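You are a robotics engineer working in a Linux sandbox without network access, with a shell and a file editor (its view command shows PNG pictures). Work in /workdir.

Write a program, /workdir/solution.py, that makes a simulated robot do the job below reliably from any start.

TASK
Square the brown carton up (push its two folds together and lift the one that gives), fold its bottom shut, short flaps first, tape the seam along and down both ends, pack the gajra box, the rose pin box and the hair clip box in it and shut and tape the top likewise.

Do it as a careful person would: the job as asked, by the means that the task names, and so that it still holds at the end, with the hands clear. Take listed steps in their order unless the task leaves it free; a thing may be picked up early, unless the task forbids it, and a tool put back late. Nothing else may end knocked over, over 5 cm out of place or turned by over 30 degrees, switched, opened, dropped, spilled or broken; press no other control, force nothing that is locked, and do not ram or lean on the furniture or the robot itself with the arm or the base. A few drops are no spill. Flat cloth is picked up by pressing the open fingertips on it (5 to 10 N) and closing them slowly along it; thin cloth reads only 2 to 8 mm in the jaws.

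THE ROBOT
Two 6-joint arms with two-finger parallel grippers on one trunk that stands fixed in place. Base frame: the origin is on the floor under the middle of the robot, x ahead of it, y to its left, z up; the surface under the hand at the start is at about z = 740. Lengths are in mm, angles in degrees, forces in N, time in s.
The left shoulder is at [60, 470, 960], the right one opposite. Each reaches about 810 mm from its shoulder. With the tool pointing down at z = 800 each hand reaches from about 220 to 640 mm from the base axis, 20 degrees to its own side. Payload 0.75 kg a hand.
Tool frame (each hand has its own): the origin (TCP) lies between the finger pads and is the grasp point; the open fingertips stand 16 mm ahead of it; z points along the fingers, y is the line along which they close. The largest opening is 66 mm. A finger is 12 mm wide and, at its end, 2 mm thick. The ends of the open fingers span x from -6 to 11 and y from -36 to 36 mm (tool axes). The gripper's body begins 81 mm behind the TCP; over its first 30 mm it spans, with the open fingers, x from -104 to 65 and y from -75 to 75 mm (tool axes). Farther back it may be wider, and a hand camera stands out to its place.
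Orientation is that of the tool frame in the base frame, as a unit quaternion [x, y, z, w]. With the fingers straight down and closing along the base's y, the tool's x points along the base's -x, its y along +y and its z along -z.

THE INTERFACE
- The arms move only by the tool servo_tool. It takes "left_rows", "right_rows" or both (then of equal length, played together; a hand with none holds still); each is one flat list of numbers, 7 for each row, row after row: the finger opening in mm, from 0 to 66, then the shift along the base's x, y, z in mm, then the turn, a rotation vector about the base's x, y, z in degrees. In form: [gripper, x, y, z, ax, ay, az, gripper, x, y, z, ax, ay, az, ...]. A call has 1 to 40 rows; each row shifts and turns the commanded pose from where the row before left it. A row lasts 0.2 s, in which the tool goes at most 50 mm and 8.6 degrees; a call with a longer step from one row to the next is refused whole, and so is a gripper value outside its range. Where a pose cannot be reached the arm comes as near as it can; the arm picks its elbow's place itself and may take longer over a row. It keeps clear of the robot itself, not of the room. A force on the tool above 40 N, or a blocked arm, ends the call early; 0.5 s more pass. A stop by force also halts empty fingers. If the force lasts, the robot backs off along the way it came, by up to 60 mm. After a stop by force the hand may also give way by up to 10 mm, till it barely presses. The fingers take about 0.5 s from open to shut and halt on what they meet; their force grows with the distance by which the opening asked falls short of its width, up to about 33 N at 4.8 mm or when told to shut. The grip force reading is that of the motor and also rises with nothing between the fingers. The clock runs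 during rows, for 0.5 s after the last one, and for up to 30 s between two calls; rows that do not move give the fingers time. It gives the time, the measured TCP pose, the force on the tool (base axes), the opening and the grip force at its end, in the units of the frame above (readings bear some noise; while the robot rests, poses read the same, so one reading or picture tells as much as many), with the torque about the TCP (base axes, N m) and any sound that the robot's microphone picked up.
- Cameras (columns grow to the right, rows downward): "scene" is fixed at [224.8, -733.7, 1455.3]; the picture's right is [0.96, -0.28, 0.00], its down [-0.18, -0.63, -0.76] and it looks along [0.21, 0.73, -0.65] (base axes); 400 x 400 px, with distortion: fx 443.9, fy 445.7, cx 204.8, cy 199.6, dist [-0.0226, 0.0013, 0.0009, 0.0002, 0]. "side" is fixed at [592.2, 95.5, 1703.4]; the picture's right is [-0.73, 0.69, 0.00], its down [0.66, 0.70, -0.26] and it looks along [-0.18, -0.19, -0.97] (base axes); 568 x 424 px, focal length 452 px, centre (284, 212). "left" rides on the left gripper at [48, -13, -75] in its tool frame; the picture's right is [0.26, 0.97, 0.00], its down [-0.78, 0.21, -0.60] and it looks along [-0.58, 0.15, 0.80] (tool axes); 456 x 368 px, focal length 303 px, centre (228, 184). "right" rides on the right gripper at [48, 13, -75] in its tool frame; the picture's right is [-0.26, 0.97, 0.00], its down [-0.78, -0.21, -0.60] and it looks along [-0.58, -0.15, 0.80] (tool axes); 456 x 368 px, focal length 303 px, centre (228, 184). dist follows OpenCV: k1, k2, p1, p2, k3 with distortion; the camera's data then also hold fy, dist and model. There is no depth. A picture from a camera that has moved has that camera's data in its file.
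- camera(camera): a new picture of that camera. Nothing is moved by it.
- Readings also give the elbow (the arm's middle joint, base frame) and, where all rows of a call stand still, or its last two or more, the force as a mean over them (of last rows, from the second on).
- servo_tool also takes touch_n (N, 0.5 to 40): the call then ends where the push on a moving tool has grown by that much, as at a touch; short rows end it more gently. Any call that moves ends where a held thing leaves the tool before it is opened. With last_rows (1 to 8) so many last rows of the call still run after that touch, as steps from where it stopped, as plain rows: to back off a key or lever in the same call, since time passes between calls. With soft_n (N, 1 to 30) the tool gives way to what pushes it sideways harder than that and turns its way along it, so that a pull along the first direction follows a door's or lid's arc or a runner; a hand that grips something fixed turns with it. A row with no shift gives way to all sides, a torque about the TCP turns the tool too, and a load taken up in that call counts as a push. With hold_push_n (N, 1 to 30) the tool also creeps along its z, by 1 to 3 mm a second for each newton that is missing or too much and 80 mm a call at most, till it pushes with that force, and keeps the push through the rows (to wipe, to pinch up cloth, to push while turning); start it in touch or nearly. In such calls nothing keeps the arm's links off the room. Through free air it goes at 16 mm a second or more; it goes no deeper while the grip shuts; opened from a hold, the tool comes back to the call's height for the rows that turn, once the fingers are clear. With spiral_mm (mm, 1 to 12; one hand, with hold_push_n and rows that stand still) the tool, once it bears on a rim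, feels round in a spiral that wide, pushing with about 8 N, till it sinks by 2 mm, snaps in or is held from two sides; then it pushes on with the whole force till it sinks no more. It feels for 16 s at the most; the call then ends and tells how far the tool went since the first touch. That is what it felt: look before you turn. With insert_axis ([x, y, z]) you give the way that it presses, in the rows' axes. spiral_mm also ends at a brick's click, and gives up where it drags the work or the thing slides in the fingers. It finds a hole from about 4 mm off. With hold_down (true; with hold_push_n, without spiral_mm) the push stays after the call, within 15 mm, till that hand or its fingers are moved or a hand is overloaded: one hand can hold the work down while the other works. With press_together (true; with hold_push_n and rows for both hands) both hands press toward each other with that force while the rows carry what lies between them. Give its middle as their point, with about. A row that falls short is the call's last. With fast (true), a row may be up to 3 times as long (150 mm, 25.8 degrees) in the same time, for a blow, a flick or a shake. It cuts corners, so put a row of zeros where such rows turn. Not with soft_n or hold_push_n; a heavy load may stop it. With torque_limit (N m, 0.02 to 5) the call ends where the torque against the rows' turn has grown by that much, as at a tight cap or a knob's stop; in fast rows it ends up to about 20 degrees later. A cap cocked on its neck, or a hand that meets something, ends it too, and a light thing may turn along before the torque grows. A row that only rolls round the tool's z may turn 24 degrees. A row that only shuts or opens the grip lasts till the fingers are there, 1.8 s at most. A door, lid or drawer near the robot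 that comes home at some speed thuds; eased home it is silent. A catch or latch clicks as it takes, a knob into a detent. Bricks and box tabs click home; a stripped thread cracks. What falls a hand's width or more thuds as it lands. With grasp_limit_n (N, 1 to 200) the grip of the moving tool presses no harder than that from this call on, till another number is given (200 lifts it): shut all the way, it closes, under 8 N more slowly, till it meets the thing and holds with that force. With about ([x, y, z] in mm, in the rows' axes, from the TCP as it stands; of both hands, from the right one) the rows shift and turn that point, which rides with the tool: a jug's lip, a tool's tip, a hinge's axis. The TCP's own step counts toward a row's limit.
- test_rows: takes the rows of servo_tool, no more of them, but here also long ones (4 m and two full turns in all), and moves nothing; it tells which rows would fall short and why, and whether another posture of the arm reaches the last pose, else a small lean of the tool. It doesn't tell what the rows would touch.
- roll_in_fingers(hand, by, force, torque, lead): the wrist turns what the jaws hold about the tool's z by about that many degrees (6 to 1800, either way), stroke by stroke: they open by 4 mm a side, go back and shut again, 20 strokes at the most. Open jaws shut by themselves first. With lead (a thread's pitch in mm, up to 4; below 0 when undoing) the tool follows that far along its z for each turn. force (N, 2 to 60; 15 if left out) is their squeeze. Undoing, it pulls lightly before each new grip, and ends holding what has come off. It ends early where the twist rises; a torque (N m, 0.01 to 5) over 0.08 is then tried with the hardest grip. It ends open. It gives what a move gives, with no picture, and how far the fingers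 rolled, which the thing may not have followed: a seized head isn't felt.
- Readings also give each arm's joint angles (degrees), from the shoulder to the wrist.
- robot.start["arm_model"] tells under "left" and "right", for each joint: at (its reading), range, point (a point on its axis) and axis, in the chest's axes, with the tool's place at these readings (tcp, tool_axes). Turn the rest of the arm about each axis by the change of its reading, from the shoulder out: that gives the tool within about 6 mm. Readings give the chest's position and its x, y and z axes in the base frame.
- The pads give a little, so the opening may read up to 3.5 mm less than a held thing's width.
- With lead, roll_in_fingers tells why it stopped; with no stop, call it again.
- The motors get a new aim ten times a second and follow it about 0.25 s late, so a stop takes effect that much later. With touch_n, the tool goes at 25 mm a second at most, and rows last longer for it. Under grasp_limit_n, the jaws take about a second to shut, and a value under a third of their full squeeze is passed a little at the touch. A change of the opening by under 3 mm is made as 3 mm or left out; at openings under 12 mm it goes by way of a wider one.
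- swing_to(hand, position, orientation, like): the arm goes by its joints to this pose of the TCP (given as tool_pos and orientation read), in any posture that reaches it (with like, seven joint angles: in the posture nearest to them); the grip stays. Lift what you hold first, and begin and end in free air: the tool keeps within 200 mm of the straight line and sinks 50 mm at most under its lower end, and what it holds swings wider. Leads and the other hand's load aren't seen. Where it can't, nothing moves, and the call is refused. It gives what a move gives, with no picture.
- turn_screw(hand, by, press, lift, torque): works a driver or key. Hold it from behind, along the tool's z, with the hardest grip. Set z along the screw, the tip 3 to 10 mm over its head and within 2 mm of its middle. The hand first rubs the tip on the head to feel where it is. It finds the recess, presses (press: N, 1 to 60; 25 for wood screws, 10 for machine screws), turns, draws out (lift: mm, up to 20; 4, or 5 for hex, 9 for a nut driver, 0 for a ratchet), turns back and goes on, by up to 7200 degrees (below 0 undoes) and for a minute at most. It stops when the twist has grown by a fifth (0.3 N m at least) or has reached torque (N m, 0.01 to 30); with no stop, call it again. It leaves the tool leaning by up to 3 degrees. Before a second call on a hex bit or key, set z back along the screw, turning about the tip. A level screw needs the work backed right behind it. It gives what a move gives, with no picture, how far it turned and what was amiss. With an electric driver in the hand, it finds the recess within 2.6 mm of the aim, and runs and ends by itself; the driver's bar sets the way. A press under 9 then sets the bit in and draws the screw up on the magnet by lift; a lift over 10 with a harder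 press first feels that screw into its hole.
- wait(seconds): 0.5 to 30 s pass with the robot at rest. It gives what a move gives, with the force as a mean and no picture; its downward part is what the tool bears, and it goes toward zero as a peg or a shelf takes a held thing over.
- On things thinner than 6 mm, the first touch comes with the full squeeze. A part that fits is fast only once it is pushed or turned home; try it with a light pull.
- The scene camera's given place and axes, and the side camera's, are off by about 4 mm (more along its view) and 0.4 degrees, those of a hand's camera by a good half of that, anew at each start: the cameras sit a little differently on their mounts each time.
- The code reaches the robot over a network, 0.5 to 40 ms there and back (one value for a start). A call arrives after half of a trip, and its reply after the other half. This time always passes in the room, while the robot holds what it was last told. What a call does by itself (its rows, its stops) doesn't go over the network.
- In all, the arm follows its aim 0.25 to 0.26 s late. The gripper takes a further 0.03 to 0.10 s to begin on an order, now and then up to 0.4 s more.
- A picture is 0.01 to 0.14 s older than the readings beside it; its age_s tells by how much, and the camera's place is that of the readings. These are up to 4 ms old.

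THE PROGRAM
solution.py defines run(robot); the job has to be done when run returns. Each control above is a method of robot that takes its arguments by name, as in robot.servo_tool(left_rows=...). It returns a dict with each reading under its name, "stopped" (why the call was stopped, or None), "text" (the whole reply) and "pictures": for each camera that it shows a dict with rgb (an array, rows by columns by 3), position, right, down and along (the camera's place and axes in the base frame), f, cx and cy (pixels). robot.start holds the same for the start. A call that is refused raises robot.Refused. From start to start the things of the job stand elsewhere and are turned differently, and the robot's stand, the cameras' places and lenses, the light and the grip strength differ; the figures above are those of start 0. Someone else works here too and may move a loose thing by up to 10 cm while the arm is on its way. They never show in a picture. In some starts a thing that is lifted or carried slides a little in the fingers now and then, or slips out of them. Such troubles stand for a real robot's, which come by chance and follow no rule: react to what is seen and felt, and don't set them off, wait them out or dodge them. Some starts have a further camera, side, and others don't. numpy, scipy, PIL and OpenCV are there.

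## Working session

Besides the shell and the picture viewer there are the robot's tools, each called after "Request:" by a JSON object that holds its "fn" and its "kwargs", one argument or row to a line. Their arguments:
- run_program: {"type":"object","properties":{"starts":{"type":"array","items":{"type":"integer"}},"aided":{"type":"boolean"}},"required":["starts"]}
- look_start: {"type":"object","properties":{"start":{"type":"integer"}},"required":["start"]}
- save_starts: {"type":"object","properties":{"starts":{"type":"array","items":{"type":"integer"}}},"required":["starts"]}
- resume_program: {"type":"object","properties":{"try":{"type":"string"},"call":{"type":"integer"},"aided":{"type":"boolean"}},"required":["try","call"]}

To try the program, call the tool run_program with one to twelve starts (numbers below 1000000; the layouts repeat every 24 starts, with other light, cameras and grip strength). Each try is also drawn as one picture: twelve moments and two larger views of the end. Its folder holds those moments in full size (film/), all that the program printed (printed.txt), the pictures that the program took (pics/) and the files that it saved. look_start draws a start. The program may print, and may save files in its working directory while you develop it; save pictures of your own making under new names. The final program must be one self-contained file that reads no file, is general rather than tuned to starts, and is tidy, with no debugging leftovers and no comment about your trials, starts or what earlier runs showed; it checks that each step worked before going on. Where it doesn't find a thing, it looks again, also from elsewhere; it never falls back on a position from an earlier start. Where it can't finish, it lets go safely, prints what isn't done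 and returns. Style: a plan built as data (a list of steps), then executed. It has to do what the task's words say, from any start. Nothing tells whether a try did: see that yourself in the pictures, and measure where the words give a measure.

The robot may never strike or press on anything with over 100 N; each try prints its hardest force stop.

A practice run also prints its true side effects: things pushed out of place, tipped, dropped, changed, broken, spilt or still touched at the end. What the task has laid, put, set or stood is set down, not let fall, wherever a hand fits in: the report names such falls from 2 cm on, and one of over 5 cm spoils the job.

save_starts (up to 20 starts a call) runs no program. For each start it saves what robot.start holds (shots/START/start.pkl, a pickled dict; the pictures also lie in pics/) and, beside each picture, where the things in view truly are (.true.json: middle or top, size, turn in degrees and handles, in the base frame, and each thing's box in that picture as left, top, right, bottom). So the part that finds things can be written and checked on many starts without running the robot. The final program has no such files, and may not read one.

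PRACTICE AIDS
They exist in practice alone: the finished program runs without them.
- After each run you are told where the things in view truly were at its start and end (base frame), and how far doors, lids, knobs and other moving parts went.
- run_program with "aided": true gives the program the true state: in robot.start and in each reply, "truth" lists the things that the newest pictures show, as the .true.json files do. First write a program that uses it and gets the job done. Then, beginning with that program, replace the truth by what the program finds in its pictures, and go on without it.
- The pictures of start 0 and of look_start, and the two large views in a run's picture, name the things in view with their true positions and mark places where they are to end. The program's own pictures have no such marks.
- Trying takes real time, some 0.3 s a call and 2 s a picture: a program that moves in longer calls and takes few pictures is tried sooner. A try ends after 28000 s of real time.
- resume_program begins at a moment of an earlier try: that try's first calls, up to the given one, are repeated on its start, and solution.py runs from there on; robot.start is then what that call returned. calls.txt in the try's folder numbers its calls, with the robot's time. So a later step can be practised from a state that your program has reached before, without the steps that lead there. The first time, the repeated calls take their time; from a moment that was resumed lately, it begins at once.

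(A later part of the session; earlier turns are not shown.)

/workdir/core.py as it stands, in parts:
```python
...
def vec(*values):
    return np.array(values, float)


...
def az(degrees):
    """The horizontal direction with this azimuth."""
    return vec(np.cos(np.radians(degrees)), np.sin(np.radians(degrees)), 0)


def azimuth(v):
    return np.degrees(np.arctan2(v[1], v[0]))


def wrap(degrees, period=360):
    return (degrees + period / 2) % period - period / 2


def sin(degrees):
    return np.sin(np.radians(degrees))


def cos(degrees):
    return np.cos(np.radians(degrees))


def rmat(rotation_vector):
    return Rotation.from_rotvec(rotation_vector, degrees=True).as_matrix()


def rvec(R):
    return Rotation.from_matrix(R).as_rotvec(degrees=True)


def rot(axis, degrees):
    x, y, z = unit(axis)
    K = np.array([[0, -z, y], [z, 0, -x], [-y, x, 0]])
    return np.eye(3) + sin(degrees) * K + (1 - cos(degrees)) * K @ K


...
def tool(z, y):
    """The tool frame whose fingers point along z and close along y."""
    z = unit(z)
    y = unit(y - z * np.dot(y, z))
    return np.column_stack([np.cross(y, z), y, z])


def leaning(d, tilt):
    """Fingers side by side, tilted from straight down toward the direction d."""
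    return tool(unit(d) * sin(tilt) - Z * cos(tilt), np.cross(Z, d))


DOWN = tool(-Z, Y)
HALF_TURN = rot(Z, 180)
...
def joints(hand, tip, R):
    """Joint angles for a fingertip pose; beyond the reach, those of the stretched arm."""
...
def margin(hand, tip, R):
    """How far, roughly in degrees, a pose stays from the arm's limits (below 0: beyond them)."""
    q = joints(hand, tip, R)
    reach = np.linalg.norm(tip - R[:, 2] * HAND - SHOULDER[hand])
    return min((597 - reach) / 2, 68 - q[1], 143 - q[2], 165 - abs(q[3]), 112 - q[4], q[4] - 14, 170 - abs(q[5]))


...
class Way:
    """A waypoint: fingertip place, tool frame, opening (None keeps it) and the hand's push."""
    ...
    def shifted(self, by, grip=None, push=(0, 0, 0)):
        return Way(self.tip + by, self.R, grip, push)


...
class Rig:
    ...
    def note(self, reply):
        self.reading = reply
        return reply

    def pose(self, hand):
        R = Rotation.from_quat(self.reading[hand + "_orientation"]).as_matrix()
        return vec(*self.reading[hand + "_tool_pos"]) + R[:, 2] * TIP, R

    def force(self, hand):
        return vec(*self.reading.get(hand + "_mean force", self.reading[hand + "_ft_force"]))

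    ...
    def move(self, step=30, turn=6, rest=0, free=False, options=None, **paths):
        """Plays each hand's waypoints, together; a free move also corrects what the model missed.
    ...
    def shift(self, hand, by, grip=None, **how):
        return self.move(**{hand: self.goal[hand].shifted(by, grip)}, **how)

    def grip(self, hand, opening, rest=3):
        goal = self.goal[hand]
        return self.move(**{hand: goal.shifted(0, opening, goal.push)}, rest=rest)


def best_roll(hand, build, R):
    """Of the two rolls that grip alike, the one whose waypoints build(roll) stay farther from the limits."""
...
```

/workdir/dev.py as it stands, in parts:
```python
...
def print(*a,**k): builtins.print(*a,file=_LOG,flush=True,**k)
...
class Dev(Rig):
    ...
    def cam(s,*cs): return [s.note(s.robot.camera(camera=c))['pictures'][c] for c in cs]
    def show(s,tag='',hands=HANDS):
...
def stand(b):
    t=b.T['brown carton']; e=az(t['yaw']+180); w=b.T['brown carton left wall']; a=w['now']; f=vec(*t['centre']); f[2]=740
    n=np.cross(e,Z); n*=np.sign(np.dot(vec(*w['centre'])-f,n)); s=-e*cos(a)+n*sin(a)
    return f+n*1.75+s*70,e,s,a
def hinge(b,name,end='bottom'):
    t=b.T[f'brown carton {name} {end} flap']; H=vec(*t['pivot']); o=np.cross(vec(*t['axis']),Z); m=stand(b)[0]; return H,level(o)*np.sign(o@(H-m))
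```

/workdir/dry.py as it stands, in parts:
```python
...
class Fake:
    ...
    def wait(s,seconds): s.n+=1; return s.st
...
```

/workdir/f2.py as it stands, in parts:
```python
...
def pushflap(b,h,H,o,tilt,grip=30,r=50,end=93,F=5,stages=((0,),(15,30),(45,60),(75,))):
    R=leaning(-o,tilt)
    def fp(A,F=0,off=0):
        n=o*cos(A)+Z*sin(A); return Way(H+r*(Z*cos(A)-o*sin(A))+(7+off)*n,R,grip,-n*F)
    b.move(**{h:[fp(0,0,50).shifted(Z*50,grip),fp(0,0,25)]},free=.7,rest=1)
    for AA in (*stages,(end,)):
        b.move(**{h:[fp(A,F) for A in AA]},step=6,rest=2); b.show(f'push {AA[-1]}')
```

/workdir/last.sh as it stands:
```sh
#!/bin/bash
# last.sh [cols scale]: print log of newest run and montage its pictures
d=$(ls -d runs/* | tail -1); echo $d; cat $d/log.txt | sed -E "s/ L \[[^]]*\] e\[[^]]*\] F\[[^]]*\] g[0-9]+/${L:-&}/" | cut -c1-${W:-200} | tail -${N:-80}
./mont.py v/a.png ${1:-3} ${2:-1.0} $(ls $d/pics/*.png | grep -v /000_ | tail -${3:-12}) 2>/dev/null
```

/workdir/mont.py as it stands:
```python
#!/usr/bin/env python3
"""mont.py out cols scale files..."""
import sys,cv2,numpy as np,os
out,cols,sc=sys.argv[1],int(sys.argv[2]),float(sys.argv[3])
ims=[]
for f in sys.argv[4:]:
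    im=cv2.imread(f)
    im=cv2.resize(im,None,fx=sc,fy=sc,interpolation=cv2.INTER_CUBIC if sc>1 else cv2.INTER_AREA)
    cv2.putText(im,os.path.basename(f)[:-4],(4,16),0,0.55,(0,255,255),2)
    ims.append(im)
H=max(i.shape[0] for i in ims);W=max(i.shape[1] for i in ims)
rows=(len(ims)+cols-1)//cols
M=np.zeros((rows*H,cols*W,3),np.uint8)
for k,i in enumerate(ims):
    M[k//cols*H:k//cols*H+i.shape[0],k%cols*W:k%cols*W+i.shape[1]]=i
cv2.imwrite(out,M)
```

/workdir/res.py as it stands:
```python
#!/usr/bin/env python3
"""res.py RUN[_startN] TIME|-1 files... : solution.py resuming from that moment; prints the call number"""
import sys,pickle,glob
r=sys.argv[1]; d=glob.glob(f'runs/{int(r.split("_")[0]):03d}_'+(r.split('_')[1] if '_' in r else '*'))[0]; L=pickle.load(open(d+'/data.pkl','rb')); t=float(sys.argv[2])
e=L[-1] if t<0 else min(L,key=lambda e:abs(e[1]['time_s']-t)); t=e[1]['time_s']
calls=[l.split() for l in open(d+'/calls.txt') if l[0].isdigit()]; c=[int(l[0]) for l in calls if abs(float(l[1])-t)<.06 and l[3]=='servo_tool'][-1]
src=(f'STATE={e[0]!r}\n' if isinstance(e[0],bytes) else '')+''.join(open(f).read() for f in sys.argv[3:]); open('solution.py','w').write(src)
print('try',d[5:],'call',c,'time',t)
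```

View /workdir/v/a.png

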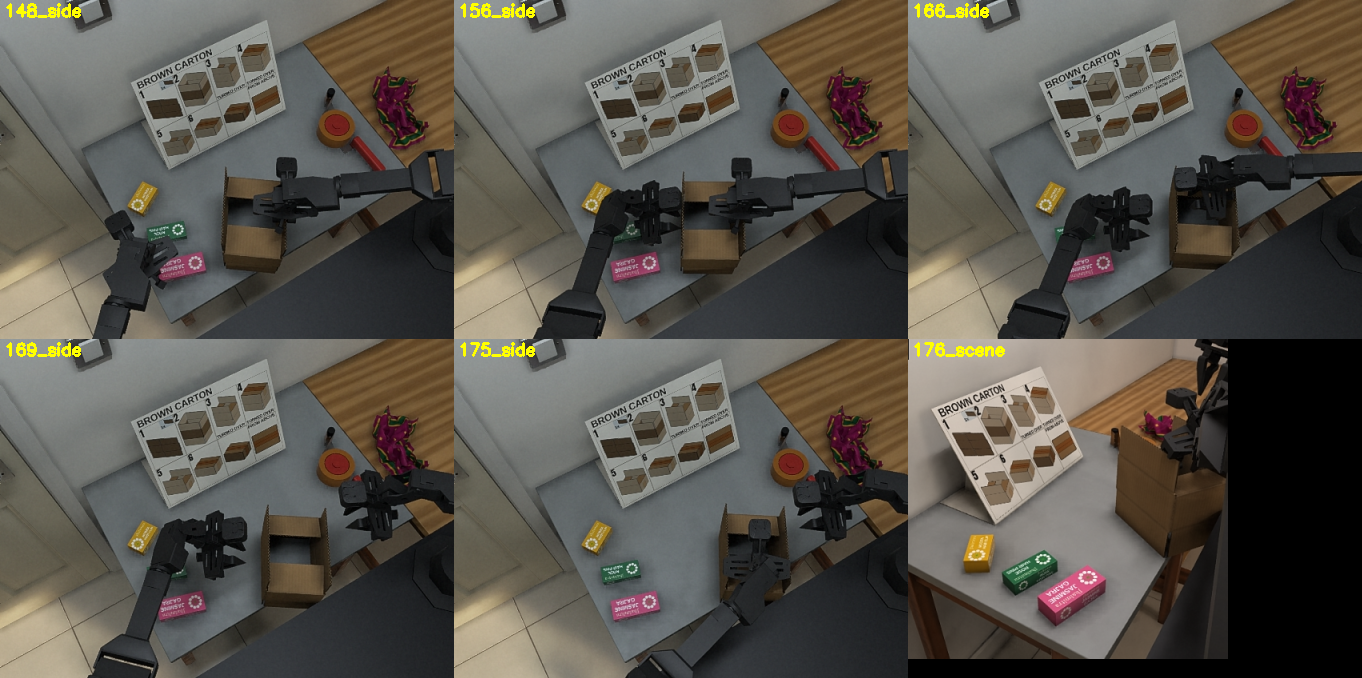

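```bash
cd /workdir
cat > e21.py <<'E'
def run(robot):
    b=Dev(robot); b.cam('side'); h='right'; depth=30
    for T in (0,1,2,4):
        H,o=hinge(b,'right'); R=best_roll(h,lambda R:[Way(H,R)],tool(-Z,o)); H=H-R[:,0]*15
        b.move(**{h:[Way(H-o*11+Z*55,R,52)]},free=.7,rest=1)
        b.move(**{h:Way(H-o*11-Z*depth,R,52)},step=8,rest=1)
        b.move(**{h:Way(H-o*13-Z*depth,R,30)},rest=4); b.show(f'squeezed',[h])
        for i in range(T): b.note(robot.wait(seconds=30))
        b.move(**{h:Way(H-o*11-Z*depth,R,52)},rest=2); b.move(**{h:Way(H-o*11+Z*55,R,52)},step=12,rest=1); b.show(f'out {T}',[h]); print(b.T['brown carton right bottom flap']['now'])
    b.note(robot.wait(seconds=30)); b.cam('side'); print(b.T['brown carton right bottom flap']['now'])
E
./res.py 41 -1 core.py dev.py f2.py e21.py
```

```text
try 041_start12 call 104 time 299.0
```

Request:
{"fn": "resume_program", "kwargs": {
  "try": "041_start12",
  "call": 104,
  "aided": true
}}

```text
start 12: the program ran to its end; ended at 578 s after 30 calls; force stops 0; side effects: none; picture: runs/043_start12/film.png
truly, at the start (base frame, mm): brown carton middle [443.0, -66.0, 742.0], turned -90.0 degrees; gajra box middle [363.0, 180.0, 758.0], turned 73.0 degrees; brown carton inside top [403.0, -66.0, 813.0], turned -90.0 degrees; rose pin box middle [469.0, 170.0, 755.0], turned 72.0 degrees; hair clip box middle [594.0, 182.0, 757.0], turned -57.0 degrees; brown carton back bottom flap middle [362.0, -206.0, 751.0], turned to 0.0 degrees (shut 90.0, open 0.0); brown carton front bottom flap middle [362.0, -66.0, 742.0], turned to 0.0 degrees (shut 90.0, open 0.0); brown carton left bottom flap middle [366.0, -36.0, 748.0], turned to 0.0 degrees (shut 90.0, open 0.0); brown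 carton back wall middle [443.0, -206.0, 751.0], turned to 178.0 degrees (shut 90.0, open 0.0); brown carton left wall middle [443.0, -36.0, 748.0], turned to 2.0 degrees (shut 90.0, open 0.0); brown carton back top flap middle [524.0, -206.0, 751.0], turned to 0.0 degrees (shut 90.0, open 0.0); brown carton front top flap middle [524.0, -66.0, 742.0], turned to 0.0 degrees (shut 90.0, open 0.0); brown carton left top flap middle [520.0, -36.0, 748.0], turned to 0.0 degrees (shut 90.0, open 0.0); red tape gun middle [462.0, -437.0, 769.0], turned 2.0 degrees
truly, at the end (base frame, mm): brown carton middle [381.0, -216.0, 856.0], turned -37.0 degrees; gajra box middle [363.0, 180.0, 758.0], turned 73.0 degrees; brown carton inside top [424.0, -159.0, 896.0], turned -37.0 degrees; rose pin box middle [469.0, 170.0, 755.0], turned 72.0 degrees; hair clip box middle [594.0, 182.0, 757.0], turned -57.0 degrees; brown carton right bottom flap middle [481.0, -199.0, 902.0], turned to 84.5 degrees (shut 90.0, open 0.0); brown carton back bottom flap middle [473.0, -104.0, 938.0], turned to -1.3 degrees (shut 90.0, open 0.0); brown carton right wall middle [508.0, -222.0, 856.0], turned to 87.2 degrees (shut 90.0, open 0.0); brown carton front bottom flap middle [381.0, -217.0, 938.0], turned to -1.3 degrees (shut 90.0, open 0.0); brown carton back wall middle [472.0, -105.0, 856.0], turned to 92.8 degrees (shut 90.0, open 0.0); brown carton left bottom flap middle [372.0, -122.0, 906.0], turned to 78.2 degrees (shut 90.0, open 0.0); brown carton right top flap middle [508.0, -222.0, 779.0], turned to -0.4 degrees (shut 90.0, open 0.0); brown carton left wall middle [345.0, -99.0, 856.0], turned to 87.2 degrees (shut 90.0, open 0.0); brown carton back top flap middle [472.0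, -106.0, 775.0], turned to 0.8 degrees (shut 90.0, open 0.0); brown carton front top flap middle [382.0, -216.0, 775.0], turned to 1.1 degrees (shut 90.0, open 0.0); brown carton left top flap middle [345.0, -99.0, 779.0], turned to -1.1 degrees (shut 90.0, open 0.0)
truly, parts that move: brown carton back bottom flap turns from 90 (shut) to 0 (open) degrees: 0 at the start, -1.4 to 0 on the way, -1.3 at the end; brown carton front bottom flap turns from 90 (shut) to 0 (open) degrees: 0 at the start, -1.4 to 0 on the way, -1.3 at the end; brown carton left bottom flap turns from 90 (shut) to 0 (open) degrees: 0 at the start, 0 to 78.4 on the way, 78.2 at the end; brown carton back wall turns from 90 (shut) to 0 (open) degrees: 178 at the start, 92.8 to 178 on the way, 92.8 at the end; brown carton left wall turns from 90 (shut) to 0 (open) degrees: 2 at the start, 2 to 87.2 on the way, 87.2 at the end; brown carton back top flap turns from 90 (shut) to 0 (open) degrees: 0 at the start, 0 to 1.2 on the way, 0.8 at the end; brown carton front top flap turns from 90 (shut) to 0 (open) degrees: 0 at the start, 0 to 1.2 on the way, 1.1 at the end; brown carton left top flap turns from 90 (shut) to 0 (open) degrees: 0 at the start, -1.3 to 0 on the way, -1.1 at the end
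```

```bash
cd /workdir; ./last.sh 3 0.8 1
```

```text
runs/043_start12
   STOPPED stopped in row 4 (right hand): the held thing left the tool; the commanded pose is now the measured one
[305] squeezed: R[465 -166 873] e[0 0 0] F[0 -1 3] g30 LB=78 LW=87 RB=137 root[340, -189, 856] -34/90
[308] out 0: R[467 -165 962] e[3 2 9] F[0 0 -1] g52 LB=78 LW=87 RB=75 root[347, -193, 856] -35/90
75.3
[314] squeezed: R[478 -175 872] e[5 -1 4] F[1 1 4] g30 LB=78 LW=87 RB=137 root[353, -196, 856] -35/90
[347] out 1: R[476 -176 952] e[1 0 -1] F[0 0 -2] g52 LB=78 LW=87 RB=83 root[359, -201, 856] -35/90
83.1
[353] squeezed: R[491 -186 872] e[6 -2 4] F[2 1 5] g29 LB=78 LW=87 RB=139 root[364, -205, 856] -36/90
[417] out 2: R[488 -187 949] e[1 -1 -4] F[0 0 -2] g52 LB=78 LW=87 RB=84 root[370, -210, 856] -37/90
84.1
   STOPPED stopped in row 5 (right hand): the held thing left the tool; the commanded pose is now the measured one
[422] squeezed: R[497 -196 870] e[0 0 0] F[1 0 2] g29 LB=78 LW=87 RB=140 root[373, -212, 856] -36/90
[548] out 4: R[501 -194 964] e[3 2 11] F[0 0 -2] g52 LB=78 LW=87 RB=84 root[381, -216, 856] -37/90
84.5
84.5
```

```bash
cd /workdir
cat > sc3.py <<'E'
exec(open('core.py').read())
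def sc(h,W):
    q=np.array([joints(h,w.tip,w.R) for w in W]); return min(margin(h,w.tip,w.R) for w in W)-50*(abs(np.diff(q,axis=0)).max(initial=0)>90)
def side(m,t,o,beta,sg):
    H=m+o*70; ax=np.cross(o,Z); R=tool(-Z*cos(beta)-t*sin(beta),o*sg)
    p=t*70+Z*36
    return [Way(H+p-R[:,2]*60,R)]+[Way(H+rot(ax,A)@p,rot(ax,A)@R) for A in range(0,80,13)]
for hp,hq in(('left','right'),('right','left')):
 for c in ((340,-20),(380,-20),(380,-80)):
  print(hp,'pinches',c)
  for a in (180,165,150,135,120,105,90,75,60):
    t=az(a)*(1 if hp=='left' else -1); out=f' t={a}'
    for s in (1,-1):
        o=np.cross(az(a),Z)*s; out+=f'   o={azimuth(o):4.0f}:'
        for beta in (45,60,75):
            v=[min(sc(hp,side(vec(*c,z),t,o,beta,sg)) for z in(902,838)) for sg in(1,-1)]; k=int(np.argmax(v)); up=side(vec(*c,0),t,o,beta,(1,-1)[k])[0].R[2,0]<0
            out+=f" {v[k]:3.0f}{'u' if up else 'd'}"
        R=leaning(o,15)@HALF_TURN
        out+=f" press {min(sc(hq,[Way(vec(*c,z)-o*10+Z*dz,R) for dz in(-20,90)]) for z in(902,838)):3.0f}"
        out+=f" push2 {max(min(sc(hq,[Way(vec(*c,z)-o*d+Z*dz,leaning(o,tl)@rr) for d,dz in((100,60),(20,5))]) for z in(902,838)) for tl in(28,45) for rr in (np.eye(3),HALF_TURN)):3.0f}"
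    print(out)
E
python3 sc3.py
```

```text
left pinches (340, -20)
 t=180   o=  90: -15u  -0u   8u press  27 push2  23   o= -90:   5d  12d   8d press -19 push2 -69
 t=165   o=  75:   4u  13u  18u press  10 push2  15   o=-105:   1d  25d  21d press -22 push2 -77
 t=150   o=  60:  13u   8u   3u press  -8 push2  11   o=-120: -64d  -1d  20d press -23 push2 -80
 t=135   o=  45:  -4u   1u  -5u press   6 push2  13   o=-135: -61d -59d  -4d press -22 push2 -78
 t=120   o=  30: -58u -63u -64u press  23 push2  21   o=-150: -58d -65d -65d press -20 push2 -71
 t=105   o=  15: -60u -60u  -5d press  28 push2  31   o=-165:  -5d   1d  -5d press -15 push2 -60
 t=90   o=  -0: -63u  -2d  19d press  22 push2  35   o= 180:  13d   7d   3d press -10 push2 -45
 t=75   o= -15:   0d  24d  22d press  14 push2  24   o= 165:   5d  13d  18d press  -3 push2 -26
 t=60   o= -30:   6d  14d   9d press   7 push2   2   o= 150: -15d   1d   9d press   5 push2  -4
left pinches (380, -20)
 t=180   o=  90: -15u  -1u   8u press  21 push2  28   o= -90:   4d  13d   8d press -28 push2 -77
 t=165   o=  75:   4u  12u  17u press  14 push2  19   o=-105:  -6d  20d  21d press -31 push2 -86
 t=150   o=  60:  10u  10u   4u press  -4 push2  14   o=-120: -58d  -8d  17d press -33 push2 -90
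 t=135   o=  45:  -8u  -1u  -3d press   1 push2  15   o=-135: -56u -61d -11d press -33 push2 -89
 t=120   o=  30: -62u -55d -63u press  19 push2  21   o=-150: -59d -53d -65d press -31 push2 -84
 t=105   o=  15: -58u -64u   1d press  20 push2  31   o=-165:  -1d   6d  -0d press -27 push2 -74
 t=90   o=  -0: -61u   4d  24d press  14 push2  32   o= 180:  11d  14d  10d press -21 push2 -59
 t=75   o= -15:   6d  22d  17d press   6 push2  24   o= 165:  -3d   8d  14d press -15 push2 -41
 t=60   o= -30: -10d  -4d  -2d press  -2 push2  -2   o= 150: -23d -12d   3d press  -7 push2 -19
left pinches (380, -80)
 t=180   o=  90: -40u -17u  -4u press  33 push2  26   o= -90: -25d -17d -13d press -10 push2 -51
 t=165   o=  75: -15u   2u  10u press  19 push2  17   o=-105:  -1d  15d  11d press -12 push2 -61
 t=150   o=  60:   5u  13u  17d press   1 push2  10   o=-120: -60d  -3d  21d press -12 push2 -66
 t=135   o=  45:  -2u   1u   6d press  -3 push2   9   o=-135: -62d -62d  -6d press -12 push2 -67
 t=120   o=  30:  -6u -61u -63u press  15 push2  14   o=-150:  -5u -60d -62d press -12 push2 -63
 t=105   o=  15: -62u -61u  -5d press  32 push2  24   o=-165:  -2d   1d   7d press -10 push2 -54
 t=90   o=  -0: -61u  -2d  21d press  33 push2  35   o= 180:   5d  13d  17d press  -3 push2 -41
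 t=75   o= -15:   0d  15d  11d press  28 push2  33   o= 165: -15d   1d  10d press   5 push2 -24
 t=60   o= -30: -25d -18d -14d press  21 push2  20   o= 150: -41d -18d  -5d press  12 push2  -4
right pinches (340, -20)
 t=180   o=  90: -88d -99d -105d press -35 push2 -87   o= -90: -82u -78u -70u press  17 push2  25
 t=165   o=  75: -68d -76d -81d press -31 push2 -75   o=-105: -67u -59u -46u press  12 push2  33
 t=150   o=  60: -44d -48d -51d press -25 push2 -59   o=-120: -48u -35u -20u press   6 push2  28
 t=135   o=  45: -16d -15d -15d press -18 push2 -39   o=-135: -29u -19u  -4u press  -2 push2  11
 t=120   o=  30:  16d  19d  13d press -10 push2 -17   o=-150: -14u  -0u  11u press -10 push2 -16
 t=105   o=  15:   5d  19d  23d press  -2 push2  10   o=-165:   3u  14u  15u press -18 push2 -38
 t=90   o=  -0: -60d   3d  14d press   5 push2  28   o= 180:  11u   2u  -2u press -25 push2 -58
 t=75   o= -15: -61d -64d   1d press  12 push2  33   o= 165:  -2u  -5u -12u press -30 push2 -74
 t=60   o= -30: -58d -58d -62d press  17 push2  26   o= 150: -57u -60u -61u press -35 push2 -86
right pinches (380, -20)
 t=180   o=  90: -102d -114d -121d press -44 push2 -94   o= -90: -95u -93u -85u press   7 push2  30
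 t=165   o=  75: -84d -92d -98d press -39 push2 -81   o=-105: -82u -74u -62u press   1 push2  29
 t=150   o=  60: -60d -65d -68d press -33 push2 -64   o=-120: -63u -51u -35u press  -6 push2  22
 t=135   o=  45: -32d -32d -33d press -26 push2 -44   o=-135: -40u -23u -15u press -13 push2  -5
 t=120   o=  30:  -1d   4d   4d press -18 push2 -21   o=-150: -20u  -5u   6u press -21 push2 -31
 t=105   o=  15:  11d  25d  20d press -10 push2   8   o=-165:  -1u  11u  16u press -29 push2 -53
 t=90   o=  -0: -63d   9d  22d press  -3 push2  25   o= 180:  14u   9u   6u press -36 push2 -72
 t=75   o= -15: -57d -64d   7d press   4 push2  31   o= 165:   2u  -0u  -6u press -41 push2 -87
 t=60   o= -30: -61d -60d -63d press   9 push2  26   o= 150: -62u -59u -61u press -45 push2 -98
right pinches (380, -80)
 t=180   o=  90: -83d -95d -103d press -69 push2 -121   o= -90: -74u -73u -68u press -16 push2  22
 t=165   o=  75: -67d -76d -82d press -64 push2 -109   o=-105: -63u -57u -47u press -21 push2  22
 t=150   o=  60: -45d -51d -55d press -58 push2 -92   o=-120: -46u -36u -26u press -28 push2   9
 t=135   o=  45: -19d -21d -22d press -51 push2 -72   o=-135: -35u -26u -11u press -35 push2 -22
 t=120   o=  30:  11d  14d   9d press -43 push2 -48   o=-150: -21u  -7u   4u press -43 push2 -49
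 t=105   o=  15:  12d  21d  22d press -35 push2 -21   o=-165:  -3u   8u  16u press -51 push2 -72
 t=90   o=  -0:  -8d   8d  16d press -27 push2   9   o= 180:  11u   4u   2u press -58 push2 -92
 t=75   o= -15: -61d -10d   3d press -21 push2  22   o= 165:   3u  -8u -13u press -64 push2 -109
 t=60   o= -30: -57d -58d -14d press -15 push2  23   o= 150: -59u -11u -17u press -69 push2 -121
```

```bash
cd /workdir; cat >> f2.py <<'E'
def carry(b,H,o,m1,o1):
    turn=wrap(azimuth(o1)-azimuth(o))
    def ways(R):
        w=Way(H+o*1.75+Z*25,R,0); return [w,w.shifted(Z*15),Way(m1+o1*71.75+Z*40,rot(Z,turn)@R,0),Way(m1+o1*71.75+Z*23,rot(Z,turn)@R,0)]
    W=ways(best_roll('right',ways,tool(-Z,o))); w=W[0]
    b.move(right=[b.goal['right'].shifted(Z*20),w.shifted(Z*90,45),w.shifted(Z*65,45)],free=.7,rest=1); b.move(right=w.shifted(0,45),step=12); b.grip('right',0)
    b.move(right=W[1:],step=15,rest=1); b.grip('right',45); b.shift('right',Z*80,step=15,rest=1); b.show('carried',['right'])
def longflaps(b,m,t,o,beta=60):
    H=m+o*70; ax=np.cross(o,Z); R=tool(-Z*cos(beta)-t*sin(beta),o); R=R if R[2,0]<0 else R@HALF_TURN
    def sp(A,g=0,back=0):
        K=rot(ax,A); return Way(H+K@(t*62+Z*32+o*1.75-R[:,2]*back)-Z*3*min(A/30,1),K@R,g,-Z*3*min(A/30,1))
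    P=Way(m-o*10-Z*20,leaning(o,15)@HALF_TURN,66); up=-P.R[:,2]
    b.move(right=[P.shifted(up*130,66),P.shifted(up*100,66)],left=[sp(0,40,110).shifted(Z*30,40),sp(0,40,65)],free=.7,rest=1); b.cam('side')
    b.move(right=P,left=sp(0,40),step=10,rest=1); b.grip('left',0); b.show('pinched')
    for AA in((10,20),(30,40),(50,)):
        b.move(left=[sp(A) for A in AA],step=5,turn=4,rest=1); b.show(f'turn {AA[-1]}')
    b.cam('side')
    b.move(right=P.shifted(up*130,66),step=12); b.show('presser out')
    b.move(left=[sp(A) for A in(60,70,78)],step=5,turn=4,rest=1); b.show('turn 78'); b.cam('side')
    b.shift('right',-o*100+Z*10)
    pushflap(b,'right',m-o*70+t*10,-o,35,stages=((0,15,30),(45,60,75))); b.cam('side')
    b.move(left=[sp(A) for A in(65,50)]+[sp(48,22)],step=5,turn=5,rest=2); b.move(left=sp(48,22,70),step=12); b.show('left out')
    g=b.goal['right']; b.move(right=[g.shifted(Z*50-o*40),g.shifted(Z*90-o*140)],step=15,rest=1); b.show('both off'); b.cam('side')
def straddle(b,m,t,s=20,tilt=25):
    R=leaning(-t,tilt); p=m+t*s+Z*4
    b.move(left=[b.goal['left'].shifted(Z*70),Way(p+Z*110,R,66),Way(p+Z*75,R,66)],free=.7,rest=1)
    for dz,F in((30,4),(12,8),(0,12),(0,18)):
        b.move(left=Way(p+Z*dz,R,66,-Z*F),step=6,rest=2); b.show(f'straddle {dz}',['left'])
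def frame(b,z=902):
    m=stand(b)[0]; m[2]=z; o=hinge(b,'back')[1]; return m,np.cross(Z,o),o
E
cat > e20.py <<'E'
def run(robot):
    b=Dev(robot); b.cam('side')
    carry(b,*hinge(b,'front'),vec(350,-25,902),az(-105)); b.cam('side')
    longflaps(b,*frame(b))
    straddle(b,*frame(b)[:2])
    b.cam('side','scene')
E
./res.py 41 -1 core.py dev.py f2.py e20.py; ./dry.py 41
```

```text
try 041_start12 call 104 time 299.0
   margin left [ 361. -116. 1016.] [ 67.  52.  18. -13.  89.  31.] -18
   margin left [ 361. -116.  936.] [ 67.  59.  18. -13.  82.  33.] -4
call 31 left [ 358. -119.  944.] [ 67.  60.  18. -13.  83.  32.]
   margin left [ 361. -116.  918.] [ 67.  57.  26. -14.  76.  34.] -2
call 32 left [ 356. -118.  926.] [ 67.  61.  18. -13.  82.  33.]
   margin left [ 361. -116.  906.] [ 67.  56.  30. -14.  73.  35.] 0
call 33 left [ 354. -117.  904.] [ 67.  63.  18. -12.  81.  33.]
   margin left [ 361. -116.  906.] [ 67.  56.  30. -14.  73.  35.] 0
call 34 left [ 351. -113.  877.] [ 67.  65.  18. -12.  82.  33.]
dry ok 36 calls
```

Request:
{"fn": "resume_program", "kwargs": {
  "try": "041_start12",
  "call": 104,
  "aided": true
}}

```text
start 12: the program ran to its end; ended at 366 s after 36 calls; force stops 0; side effects: carton front bottom is still touched; carton back bottom is still touched; picture: runs/044_start12/film.png
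truly, at the start (base frame, mm): brown carton middle [443.0, -66.0, 742.0], turned -90.0 degrees; gajra box middle [363.0, 180.0, 758.0], turned 73.0 degrees; brown carton inside top [403.0, -66.0, 813.0], turned -90.0 degrees; rose pin box middle [469.0, 170.0, 755.0], turned 72.0 degrees; hair clip box middle [594.0, 182.0, 757.0], turned -57.0 degrees; brown carton back bottom flap middle [362.0, -206.0, 751.0], turned to 0.0 degrees (shut 90.0, open 0.0); brown carton front bottom flap middle [362.0, -66.0, 742.0], turned to 0.0 degrees (shut 90.0, open 0.0); brown carton left bottom flap middle [366.0, -36.0, 748.0], turned to 0.0 degrees (shut 90.0, open 0.0); brown carton back wall middle [443.0, -206.0, 751.0], turned to 178.0 degrees (shut 90.0, open 0.0); brown carton left wall middle [443.0, -36.0, 748.0], turned to 2.0 degrees (shut 90.0, open 0.0); brown carton back top flap middle [524.0, -206.0, 751.0], turned to 0.0 degrees (shut 90.0, open 0.0); brown carton front top flap middle [524.0, -66.0, 742.0], turned to 0.0 degrees (shut 90.0, open 0.0); brown carton left top flap middle [520.0, -36.0, 748.0], turned to 0.0 degrees (shut 90.0, open 0.0); red tape gun middle [462.0, -437.0, 769.0], turned 2.0 degrees
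truly, at the end (base frame, mm): brown carton middle [317.0, -92.0, 856.0], turned -14.0 degrees; gajra box middle [363.0, 180.0, 758.0], turned 73.0 degrees; brown carton inside top [334.0, -22.0, 896.0], turned -14.0 degrees; rose pin box middle [469.0, 170.0, 755.0], turned 72.0 degrees; hair clip box middle [594.0, 182.0, 757.0], turned -57.0 degrees; brown carton front bottom flap middle [325.0, -59.0, 913.0], turned to 71.9 degrees (shut 90.0, open 0.0); brown carton left bottom flap middle [273.0, -9.0, 899.0], turned to 89.2 degrees (shut 90.0, open 0.0); brown carton back bottom flap middle [353.0, 25.0, 931.0], turned to 36.3 degrees (shut 90.0, open 0.0); brown carton right bottom flap middle [402.0, -37.0, 899.0], turned to 88.3 degrees (shut 90.0, open 0.0); brown carton left wall middle [239.0, 1.0, 856.0], turned to 87.2 degrees (shut 90.0, open 0.0); brown carton back wall middle [358.0, 46.0, 856.0], turned to 92.8 degrees (shut 90.0, open 0.0); brown carton right wall middle [437.0, -47.0, 856.0], turned to 87.2 degrees (shut 90.0, open 0.0); brown carton front top flap middle [318.0, -91.0, 775.0], turned to 1.1 degrees (shut 90.0, open 0.0); brown carton left top flap middle [238.0, 2.0, 779.0], turned to -1.2 degrees (shut 90.0, open 0.0); brown carton back top flap middle [358.0, 45.0, 775.0], turned to 1.2 degrees (shut 90.0, open 0.0); brown carton right top flap middle [437.0, -47.0, 779.0], turned to -0.4 degrees (shut 90.0, open 0.0)
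truly, parts that move: brown carton back bottom flap turns from 90 (shut) to 0 (open) degrees: 0 at the start, -1.4 to 66.4 on the way, 36.3 at the end; brown carton front bottom flap turns from 90 (shut) to 0 (open) degrees: 0 at the start, -1.4 to 90.3 on the way, 71.9 at the end; brown carton left bottom flap turns from 90 (shut) to 0 (open) degrees: 0 at the start, 0 to 100.9 on the way, 89.2 at the end; brown carton back wall turns from 90 (shut) to 0 (open) degrees: 178 at the start, 92.5 to 178 on the way, 92.8 at the end; brown carton left wall turns from 90 (shut) to 0 (open) degrees: 2 at the start, 2 to 87.5 on the way, 87.2 at the end; brown carton back top flap turns from 90 (shut) to 0 (open) degrees: 0 at the start, -1.3 to 4.8 on the way, 1.2 at the end; brown carton front top flap turns from 90 (shut) to 0 (open) degrees: 0 at the start, -0.9 to 7.6 on the way, 1.1 at the end; brown carton left top flap turns from 90 (shut) to 0 (open) degrees: 0 at the start, -1.3 to 0 on the way, -1.2 at the end
```

```bash
cd /workdir; ./last.sh 3 0.8 6
```

```text
runs/044_start12
[313] carried: R[330 -94 1004] e[-2 0 -1] F[1 1 -2] g45 LB=78 LW=88 RB=68 root[331, -98, 856] -14/90
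[322] pinched: L[311 59 935] e[2 4 1] F[-2 6 1] g2 R[355 -44 885] e[6 -5 3] F[2 -2 4] g66 FB=6 FT=3 LB=99 LW=87 RB=107 root[332, -102, 856] -13/90
[324] turn 20: L[308 51 934] e[2 6 3] F[-3 8 6] g2 R[355 -44 885] e[6 -5 3] F[2 -4 5] g66 BB=16 FB=6 FT=3 LB=99 LW=87 RB=107 root[332, -102, 856] -13/90
[326] turn 40: L[305 40 929] e[1 5 4] F[-2 10 9] g2 R[355 -44 885] e[6 -5 3] F[1 -3 5] g66 BB=37 FB=6 FT=3 LB=99 LW=87 RB=107 root[332, -102, 856] -13/90
[327] turn 50: L[303 37 926] e[1 6 5] F[-1 8 6] g2 R[355 -44 885] e[6 -5 3] F[0 -3 5] g66 BB=46 FB=6 FT=3 LB=99 LW=87 RB=107 root[332, -102, 856] -13/90
[330] presser out: L[302 34 926] e[0 3 5] F[-1 4 6] g2 R[341 -72 1004] e[0 0 -3] F[0 0 -2] g66 BB=46 FT=3 LB=87 LW=87 RB=88 root[330, -106, 856] -13/90
[332] turn 78: L[294 19 921] e[-7 -5 13] F[-3 4 11] g3 R[341 -72 1005] e[1 -1 -3] F[1 0 -2] g66 BB=66 FT=3 LB=87 LW=87 RB=89 root[321, -115, 860] -16/88
[344] push 30: L[293 24 918] e[-7 0 11] F[-5 8 15] g4 R[330 -77 948] e[1 -1 -1] F[-3 -9 2] g30 BB=66 FB=49 FT=6 LB=89 LW=87 RB=89 root[323, -111, 861] -15/90
[346] push 75: L[298 28 918] e[-2 5 11] F[-4 13 18] g4 R[344 -53 931] e[8 -3 9] F[-5 -14 15] g30 BB=66 BT=3 FB=75 LB=98 LW=87 RB=89 root[328, -106, 858] -14/90
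[348] push 93: L[301 32 918] e[0 8 11] F[-4 17 19] g4 R[348 -49 929] e[11 -3 23] F[-6 -18 25] g30 BB=65 BT=5 FB=75 LB=101 LW=88 RB=89 root[332, -102, 857] -13/90
[352] left out: L[238 24 939] e[0 3 -7] F[0 0 -2] g23 R[347 -46 916] e[10 0 9] F[2 0 12] g30 BB=38 FB=90 LB=90 LW=87 RB=90 root[332, -101, 856] -10/90
[355] both off: L[237 24 939] e[0 3 -7] F[1 0 -1] g23 R[303 -179 999] e[0 2 3] F[2 2 0] g30 BB=38 FB=50 LB=89 LW=87 RB=88 root[322, -113, 856] -9/90
[362] straddle 30: L[315 -38 931] e[-2 1 -5] F[0 -1 1] g66 BB=38 FB=50 LB=89 LW=87 RB=88 root[320, -97, 856] -12/90
[363] straddle 12: L[313 -39 914] e[-4 0 -4] F[-1 1 6] g66 BB=38 FB=55 LB=89 LW=87 RB=88 root[318, -91, 856] -14/90
[364] straddle 0: L[314 -41 910] e[-3 -2 4] F[-1 0 15] g66 BB=37 FB=66 LB=89 LW=87 RB=88 root[318, -92, 856] -14/90
[366] straddle 0: L[313 -41 909] e[-4 -1 3] F[0 0 19] g66 BB=36 FB=72 LB=89 LW=87 RB=88 root[317, -92, 856] -14/90
```

View /workdir/v/a.png

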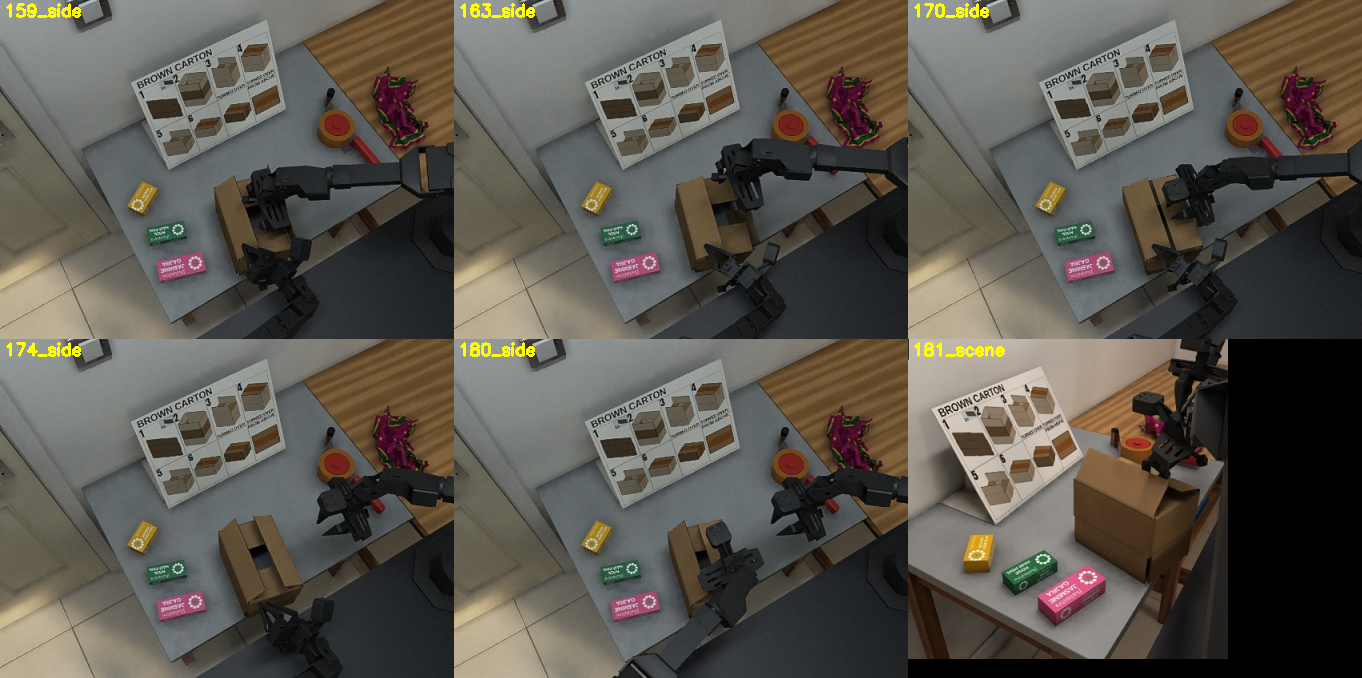

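```bash
cd /workdir
cat > g2.py <<'E'
from scipy.optimize import least_squares
def gunG(t,phi):
    gx=-Z*cos(phi)-t*sin(phi); gz=np.cross(Z,t); return np.column_stack([gx,np.cross(gz,gx),gz])
def takegun(b):
    T=b.T['red tape gun']; G=rot(Z,T['yaw']); p=vec(*T['centre'])+G@vec(-62,-18,0); p[2]=747; w=Way(p,G@DOWN,55)
    b.move(right=[w.shifted(Z*200,55),w.shifted(Z*60,55)],free=.8,rest=1); b.move(right=w,step=10,rest=1); b.grip('right',0,5); b.show('gripped',['right'])
    b.move(right=w.shifted(Z*110,push=Z*3.3),step=10,rest=3); b.show('lifted',['right'])
def truegun(b):
    T=b.T['red tape gun']; c=vec(*T['centre']); d=c-vec(*T['handles'][0]); G0=b.pose('right')[1]@DOWN
    def f(w):
        G=rmat(w)@G0; return np.r_[G@vec(93.7,17.8,0)-d,(np.degrees(np.arccos(G[2,2]))-T['tilt'])*1.5,0.3*np.dot(w,G0[:,0])]
    G=rmat(least_squares(f,vec(0,0,0)).x)@G0
    return c+G@vec(141.5,-50.5,0),G
def heldupdate(b):
    r,G=truegun(b); p,R=b.pose('right'); b.memo['held']=(G.T@(p-r),G.T@R); print('   held',b.memo['held'][0],rvec(G.T@R@DOWN))
def gw(b,roller,t,phi,F=(0,0,0)):
    G=gunG(t,phi); off,rel=b.memo['held']; return Way(roller+G@off,G@rel,0,vec(*F)+Z*3.3)
def gshow(b,tag):
    r,G=truegun(b); m,t,o=frame(b,b.memo.get('zh',902)); d=r-m; R=b.pose('right')[1]
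    fl=' '.join(f"{b.T[f'brown carton {n} {b.memo.get(chr(101),chr(98)+chr(111)+chr(116)+chr(116)+chr(111)+chr(109))} flap']['now']:.0f}" for n in('back','front'))
    print(f"[{b.reading['time_s']:.0f}] {tag} s,y,z {vec(d@t,d@o,d[2]-3.5).round()} phi {np.degrees(np.arctan2(-G[:,0]@t,-G[2,0])):.0f} gz {vec(G[:,2]@t,G[2,2]).__mul__(57).round()} slip {rvec((G.T@R@b.memo['held'][1].T).T).round()} F {b.force('right').round()} FL {b.force('left').round()} flaps {fl} m {m[:2].round()} {azimuth(t):.0f}",b.reading.get('sound',''))
E
cat > e22.py <<'E'
def run(robot):
    b=Dev(robot); b.cam('side'); m,t,o=frame(b)
    R=leaning(-t,28); p=m+t*78+Z*4
    b.move(left=[b.goal['left'].shifted(Z*60),Way(p+Z*85+o*18+t*30,R,66),Way(p+Z*65+o*18,R,66)],free=.7,rest=1)
    for dz,dy,F in((35,16,3),(15,6,6),(0,0,10),(0,0,16)):
        b.move(left=Way(p+Z*dz+o*dy,R,66,-Z*F),step=6,rest=2); b.show(f'straddle {dz}')
    g=b.goal['right']; b.move(right=[g.shifted(Z*40-o*20),g.shifted(Z*90-o*140)],step=15,rest=1); b.show('right off'); b.cam('side','scene')
    takegun(b); b.cam('side'); heldupdate(b); m,t,o=frame(b)
    b.move(right=[gw(b,m-t*150-o*170+Z*30,t,0),gw(b,m-t*150+Z*0,t,0)],rest=2,free=1); b.cam('side'); heldupdate(b); gshow(b,'ready')
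    print(b.reading['text'][:1500])
E
./res.py 44 352 core.py dev.py f2.py g2.py e22.py
cat > sc4.py <<'E'
exec(open('core.py').read()); exec(open('g2.py').read())
rel=rmat([0,-31,0])@DOWN; off=vec(-205,35,-5)+rel[:,2]*16
for top in (905,841):
 for c in (vec(340,-25,0),vec(340,20,0),vec(380,-20,0)):
  for a in (180,170,160,150,140):
    t=az(a); out=[]
    for s,z,phi in [(-118,-55,-45),(-118,-55,-25),(-118,-55,-5),(-118,10,-5),(-100,14,10),(0,14,30),(100,14,45),(118,0,48),(118,-60,48),(118,-60,70),(118,-60,90)]:
        G=gunG(t,phi); out.append(margin('right',c+t*s+Z*(top+z)+G@off,G@rel))
    print(top,c[:2],a,np.round(out).astype(int))
E
python3 sc4.py
```

```text
try 044_start12 call 131 time 351.8
905 [340. -25.] 180 [-53 -24  13   0  34   5  10  17  12  12  16]
905 [340. -25.] 170 [-26   0  32  19  30   1  23  28  25  29  26]
905 [340. -25.] 160 [ 3 26 29 36 20  9 34 38 37 34 17]
905 [340. -25.] 150 [27 36 18 26 13 21 31 33 40 22  6]
905 [340. -25.] 140 [ 39  26   7  16  -9  32  25  19  27   5 -15]
905 [340.  20.] 180 [-63 -34   1 -11  21   4  10  16  18  21  26]
905 [340.  20.] 170 [-35  -9  21   8  29   3  23  27  27  38  22]
905 [340.  20.] 160 [-4 17 27 27 20  9 29 32 36 27 11]
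905 [340.  20.] 150 [24 33 16 24 13 22 25 26 31 13 -6]
905 [340.  20.] 140 [ 37  22   5  14  -2  28   4  -3   5 -17 -31]
905 [380. -20.] 180 [-72 -42  -5 -17  19   9   2   9  13  10  14]
905 [380. -20.] 170 [-46 -18  15   2  32   2  17  22  23  27  27]
905 [380. -20.] 160 [-17   7  33  21  24  -4  28  33  32  35  19]
905 [380. -20.] 150 [14 33 22 29 16 17 29 31 40 23  7]
905 [380. -20.] 140 [ 32  28  11  19   1  27  24  18  26   6 -15]
841 [340. -25.] 180 [-51 -17  22  13  33  -2  12  12   8  12  19]
841 [340. -25.] 170 [-24   7  35  32  22 -10  23  25  22  29  15]
841 [340. -25.] 160 [ 5 28 25 29 12  3 32 37 37 26  8]
841 [340. -25.] 150 [21 33 14 19  2 16 42 39 34 15 -4]
841 [340. -25.] 140 [ 32  25   3   7  -2  28  34  27  23  -1 -21]
841 [340.  20.] 180 [-60 -28  10   1  32  -5  11  18  18  21  17]
841 [340.  20.] 170 [-32  -3  31  21  21  -7  22  27  29  29  11]
841 [340.  20.] 160 [-2 24 22 27 10  6 32 36 36 20  2]
841 [340.  20.] 150 [ 19  30  10  16   2  19  36  31  26   6 -18]
841 [340.  20.] 140 [ 31  20  -1   5   2  31  13   5  10 -17 -37]
841 [380. -20.] 180 [-70 -36   4  -5  32   3   6  12   9  10  19]
841 [380. -20.] 170 [-44 -12  24  15  26 -10  17  23  22  27  16]
841 [380. -20.] 160 [-14  14  28  33  16  -1  27  32  33  26   9]
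841 [380. -20.] 150 [13 31 17 22  5 12 37 40 34 16 -2]
841 [380. -20.] 140 [ 26  26   6  11   0  24  33  27  23   0 -21]
```

Request:
{"fn": "resume_program", "kwargs": {
  "try": "044_start12",
  "call": 131,
  "aided": true
}}

```text
start 12: the program ran to its end; ended at 383 s after 16 calls; force stops 0; side effects: carton back bottom is still touched; carton front bottom is still touched; tape gun is still touched; picture: runs/045_start12/film.png
truly, at the start (base frame, mm): brown carton middle [443.0, -66.0, 742.0], turned -90.0 degrees; gajra box middle [363.0, 180.0, 758.0], turned 73.0 degrees; brown carton inside top [403.0, -66.0, 813.0], turned -90.0 degrees; rose pin box middle [469.0, 170.0, 755.0], turned 72.0 degrees; hair clip box middle [594.0, 182.0, 757.0], turned -57.0 degrees; brown carton back bottom flap middle [362.0, -206.0, 751.0], turned to 0.0 degrees (shut 90.0, open 0.0); brown carton front bottom flap middle [362.0, -66.0, 742.0], turned to 0.0 degrees (shut 90.0, open 0.0); brown carton left bottom flap middle [366.0, -36.0, 748.0], turned to 0.0 degrees (shut 90.0, open 0.0); brown carton back wall middle [443.0, -206.0, 751.0], turned to 178.0 degrees (shut 90.0, open 0.0); brown carton left wall middle [443.0, -36.0, 748.0], turned to 2.0 degrees (shut 90.0, open 0.0); brown carton back top flap middle [524.0, -206.0, 751.0], turned to 0.0 degrees (shut 90.0, open 0.0); brown carton front top flap middle [524.0, -66.0, 742.0], turned to 0.0 degrees (shut 90.0, open 0.0); brown carton left top flap middle [520.0, -36.0, 748.0], turned to 0.0 degrees (shut 90.0, open 0.0); red tape gun middle [462.0, -437.0, 769.0], turned 2.0 degrees
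truly, at the end (base frame, mm): brown carton middle [331.0, -106.0, 856.0], turned -10.0 degrees; gajra box middle [363.0, 180.0, 758.0], turned 73.0 degrees; brown carton inside top [344.0, -35.0, 896.0], turned -10.0 degrees; rose pin box middle [469.0, 170.0, 755.0], turned 72.0 degrees; hair clip box middle [594.0, 182.0, 757.0], turned -57.0 degrees; brown carton left bottom flap middle [282.0, -26.0, 898.0], turned to 90.0 degrees (shut 90.0, open 0.0); brown carton left wall middle [247.0, -18.0, 856.0], turned to 87.2 degrees (shut 90.0, open 0.0); brown carton front bottom flap middle [338.0, -71.0, 904.0], turned to 87.4 degrees (shut 90.0, open 0.0); red tape gun middle [540.0, -50.0, 1032.0], turned 80.0 degrees; brown carton back bottom flap middle [357.0, -1.0, 902.0], turned to 90.3 degrees (shut 90.0, open 0.0); brown carton back wall middle [363.0, 34.0, 856.0], turned to 92.8 degrees (shut 90.0, open 0.0); brown carton left top flap middle [246.0, -18.0, 779.0], turned to -1.2 degrees (shut 90.0, open 0.0); brown carton right bottom flap middle [413.0, -46.0, 898.0], turned to 90.0 degrees (shut 90.0, open 0.0); brown carton back top flap middle [364.0, 36.0, 775.0], turned to -2.7 degrees (shut 90.0, open 0.0); brown carton right wall middle [448.0, -54.0, 856.0], turned to 87.2 degrees (shut 90.0, open 0.0); brown carton right top flap middle [448.0, -54.0, 779.0], turned to -0.4 degrees (shut 90.0, open 0.0)
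truly, parts that move: brown carton back bottom flap turns from 90 (shut) to 0 (open) degrees: 0 at the start, -1.4 to 90.4 on the way, 90.3 at the end; brown carton front bottom flap turns from 90 (shut) to 0 (open) degrees: 0 at the start, -1.4 to 90.3 on the way, 87.4 at the end; brown carton left bottom flap turns from 90 (shut) to 0 (open) degrees: 0 at the start, 0 to 100.9 on the way, 90 at the end; brown carton back wall turns from 90 (shut) to 0 (open) degrees: 178 at the start, 92.5 to 178 on the way, 92.8 at the end; brown carton left wall turns from 90 (shut) to 0 (open) degrees: 2 at the start, 2 to 87.5 on the way, 87.2 at the end; brown carton back top flap turns from 90 (shut) to 0 (open) degrees: 0 at the start, -2.7 to 4.8 on the way, -2.7 at the end; brown carton front top flap turns from 90 (shut) to 0 (open) degrees: 0 at the start, -0.9 to 7.6 on the way, 0.8 at the end; brown carton left top flap turns from 90 (shut) to 0 (open) degrees: 0 at the start, -1.3 to 0 on the way, -1.2 at the end
```

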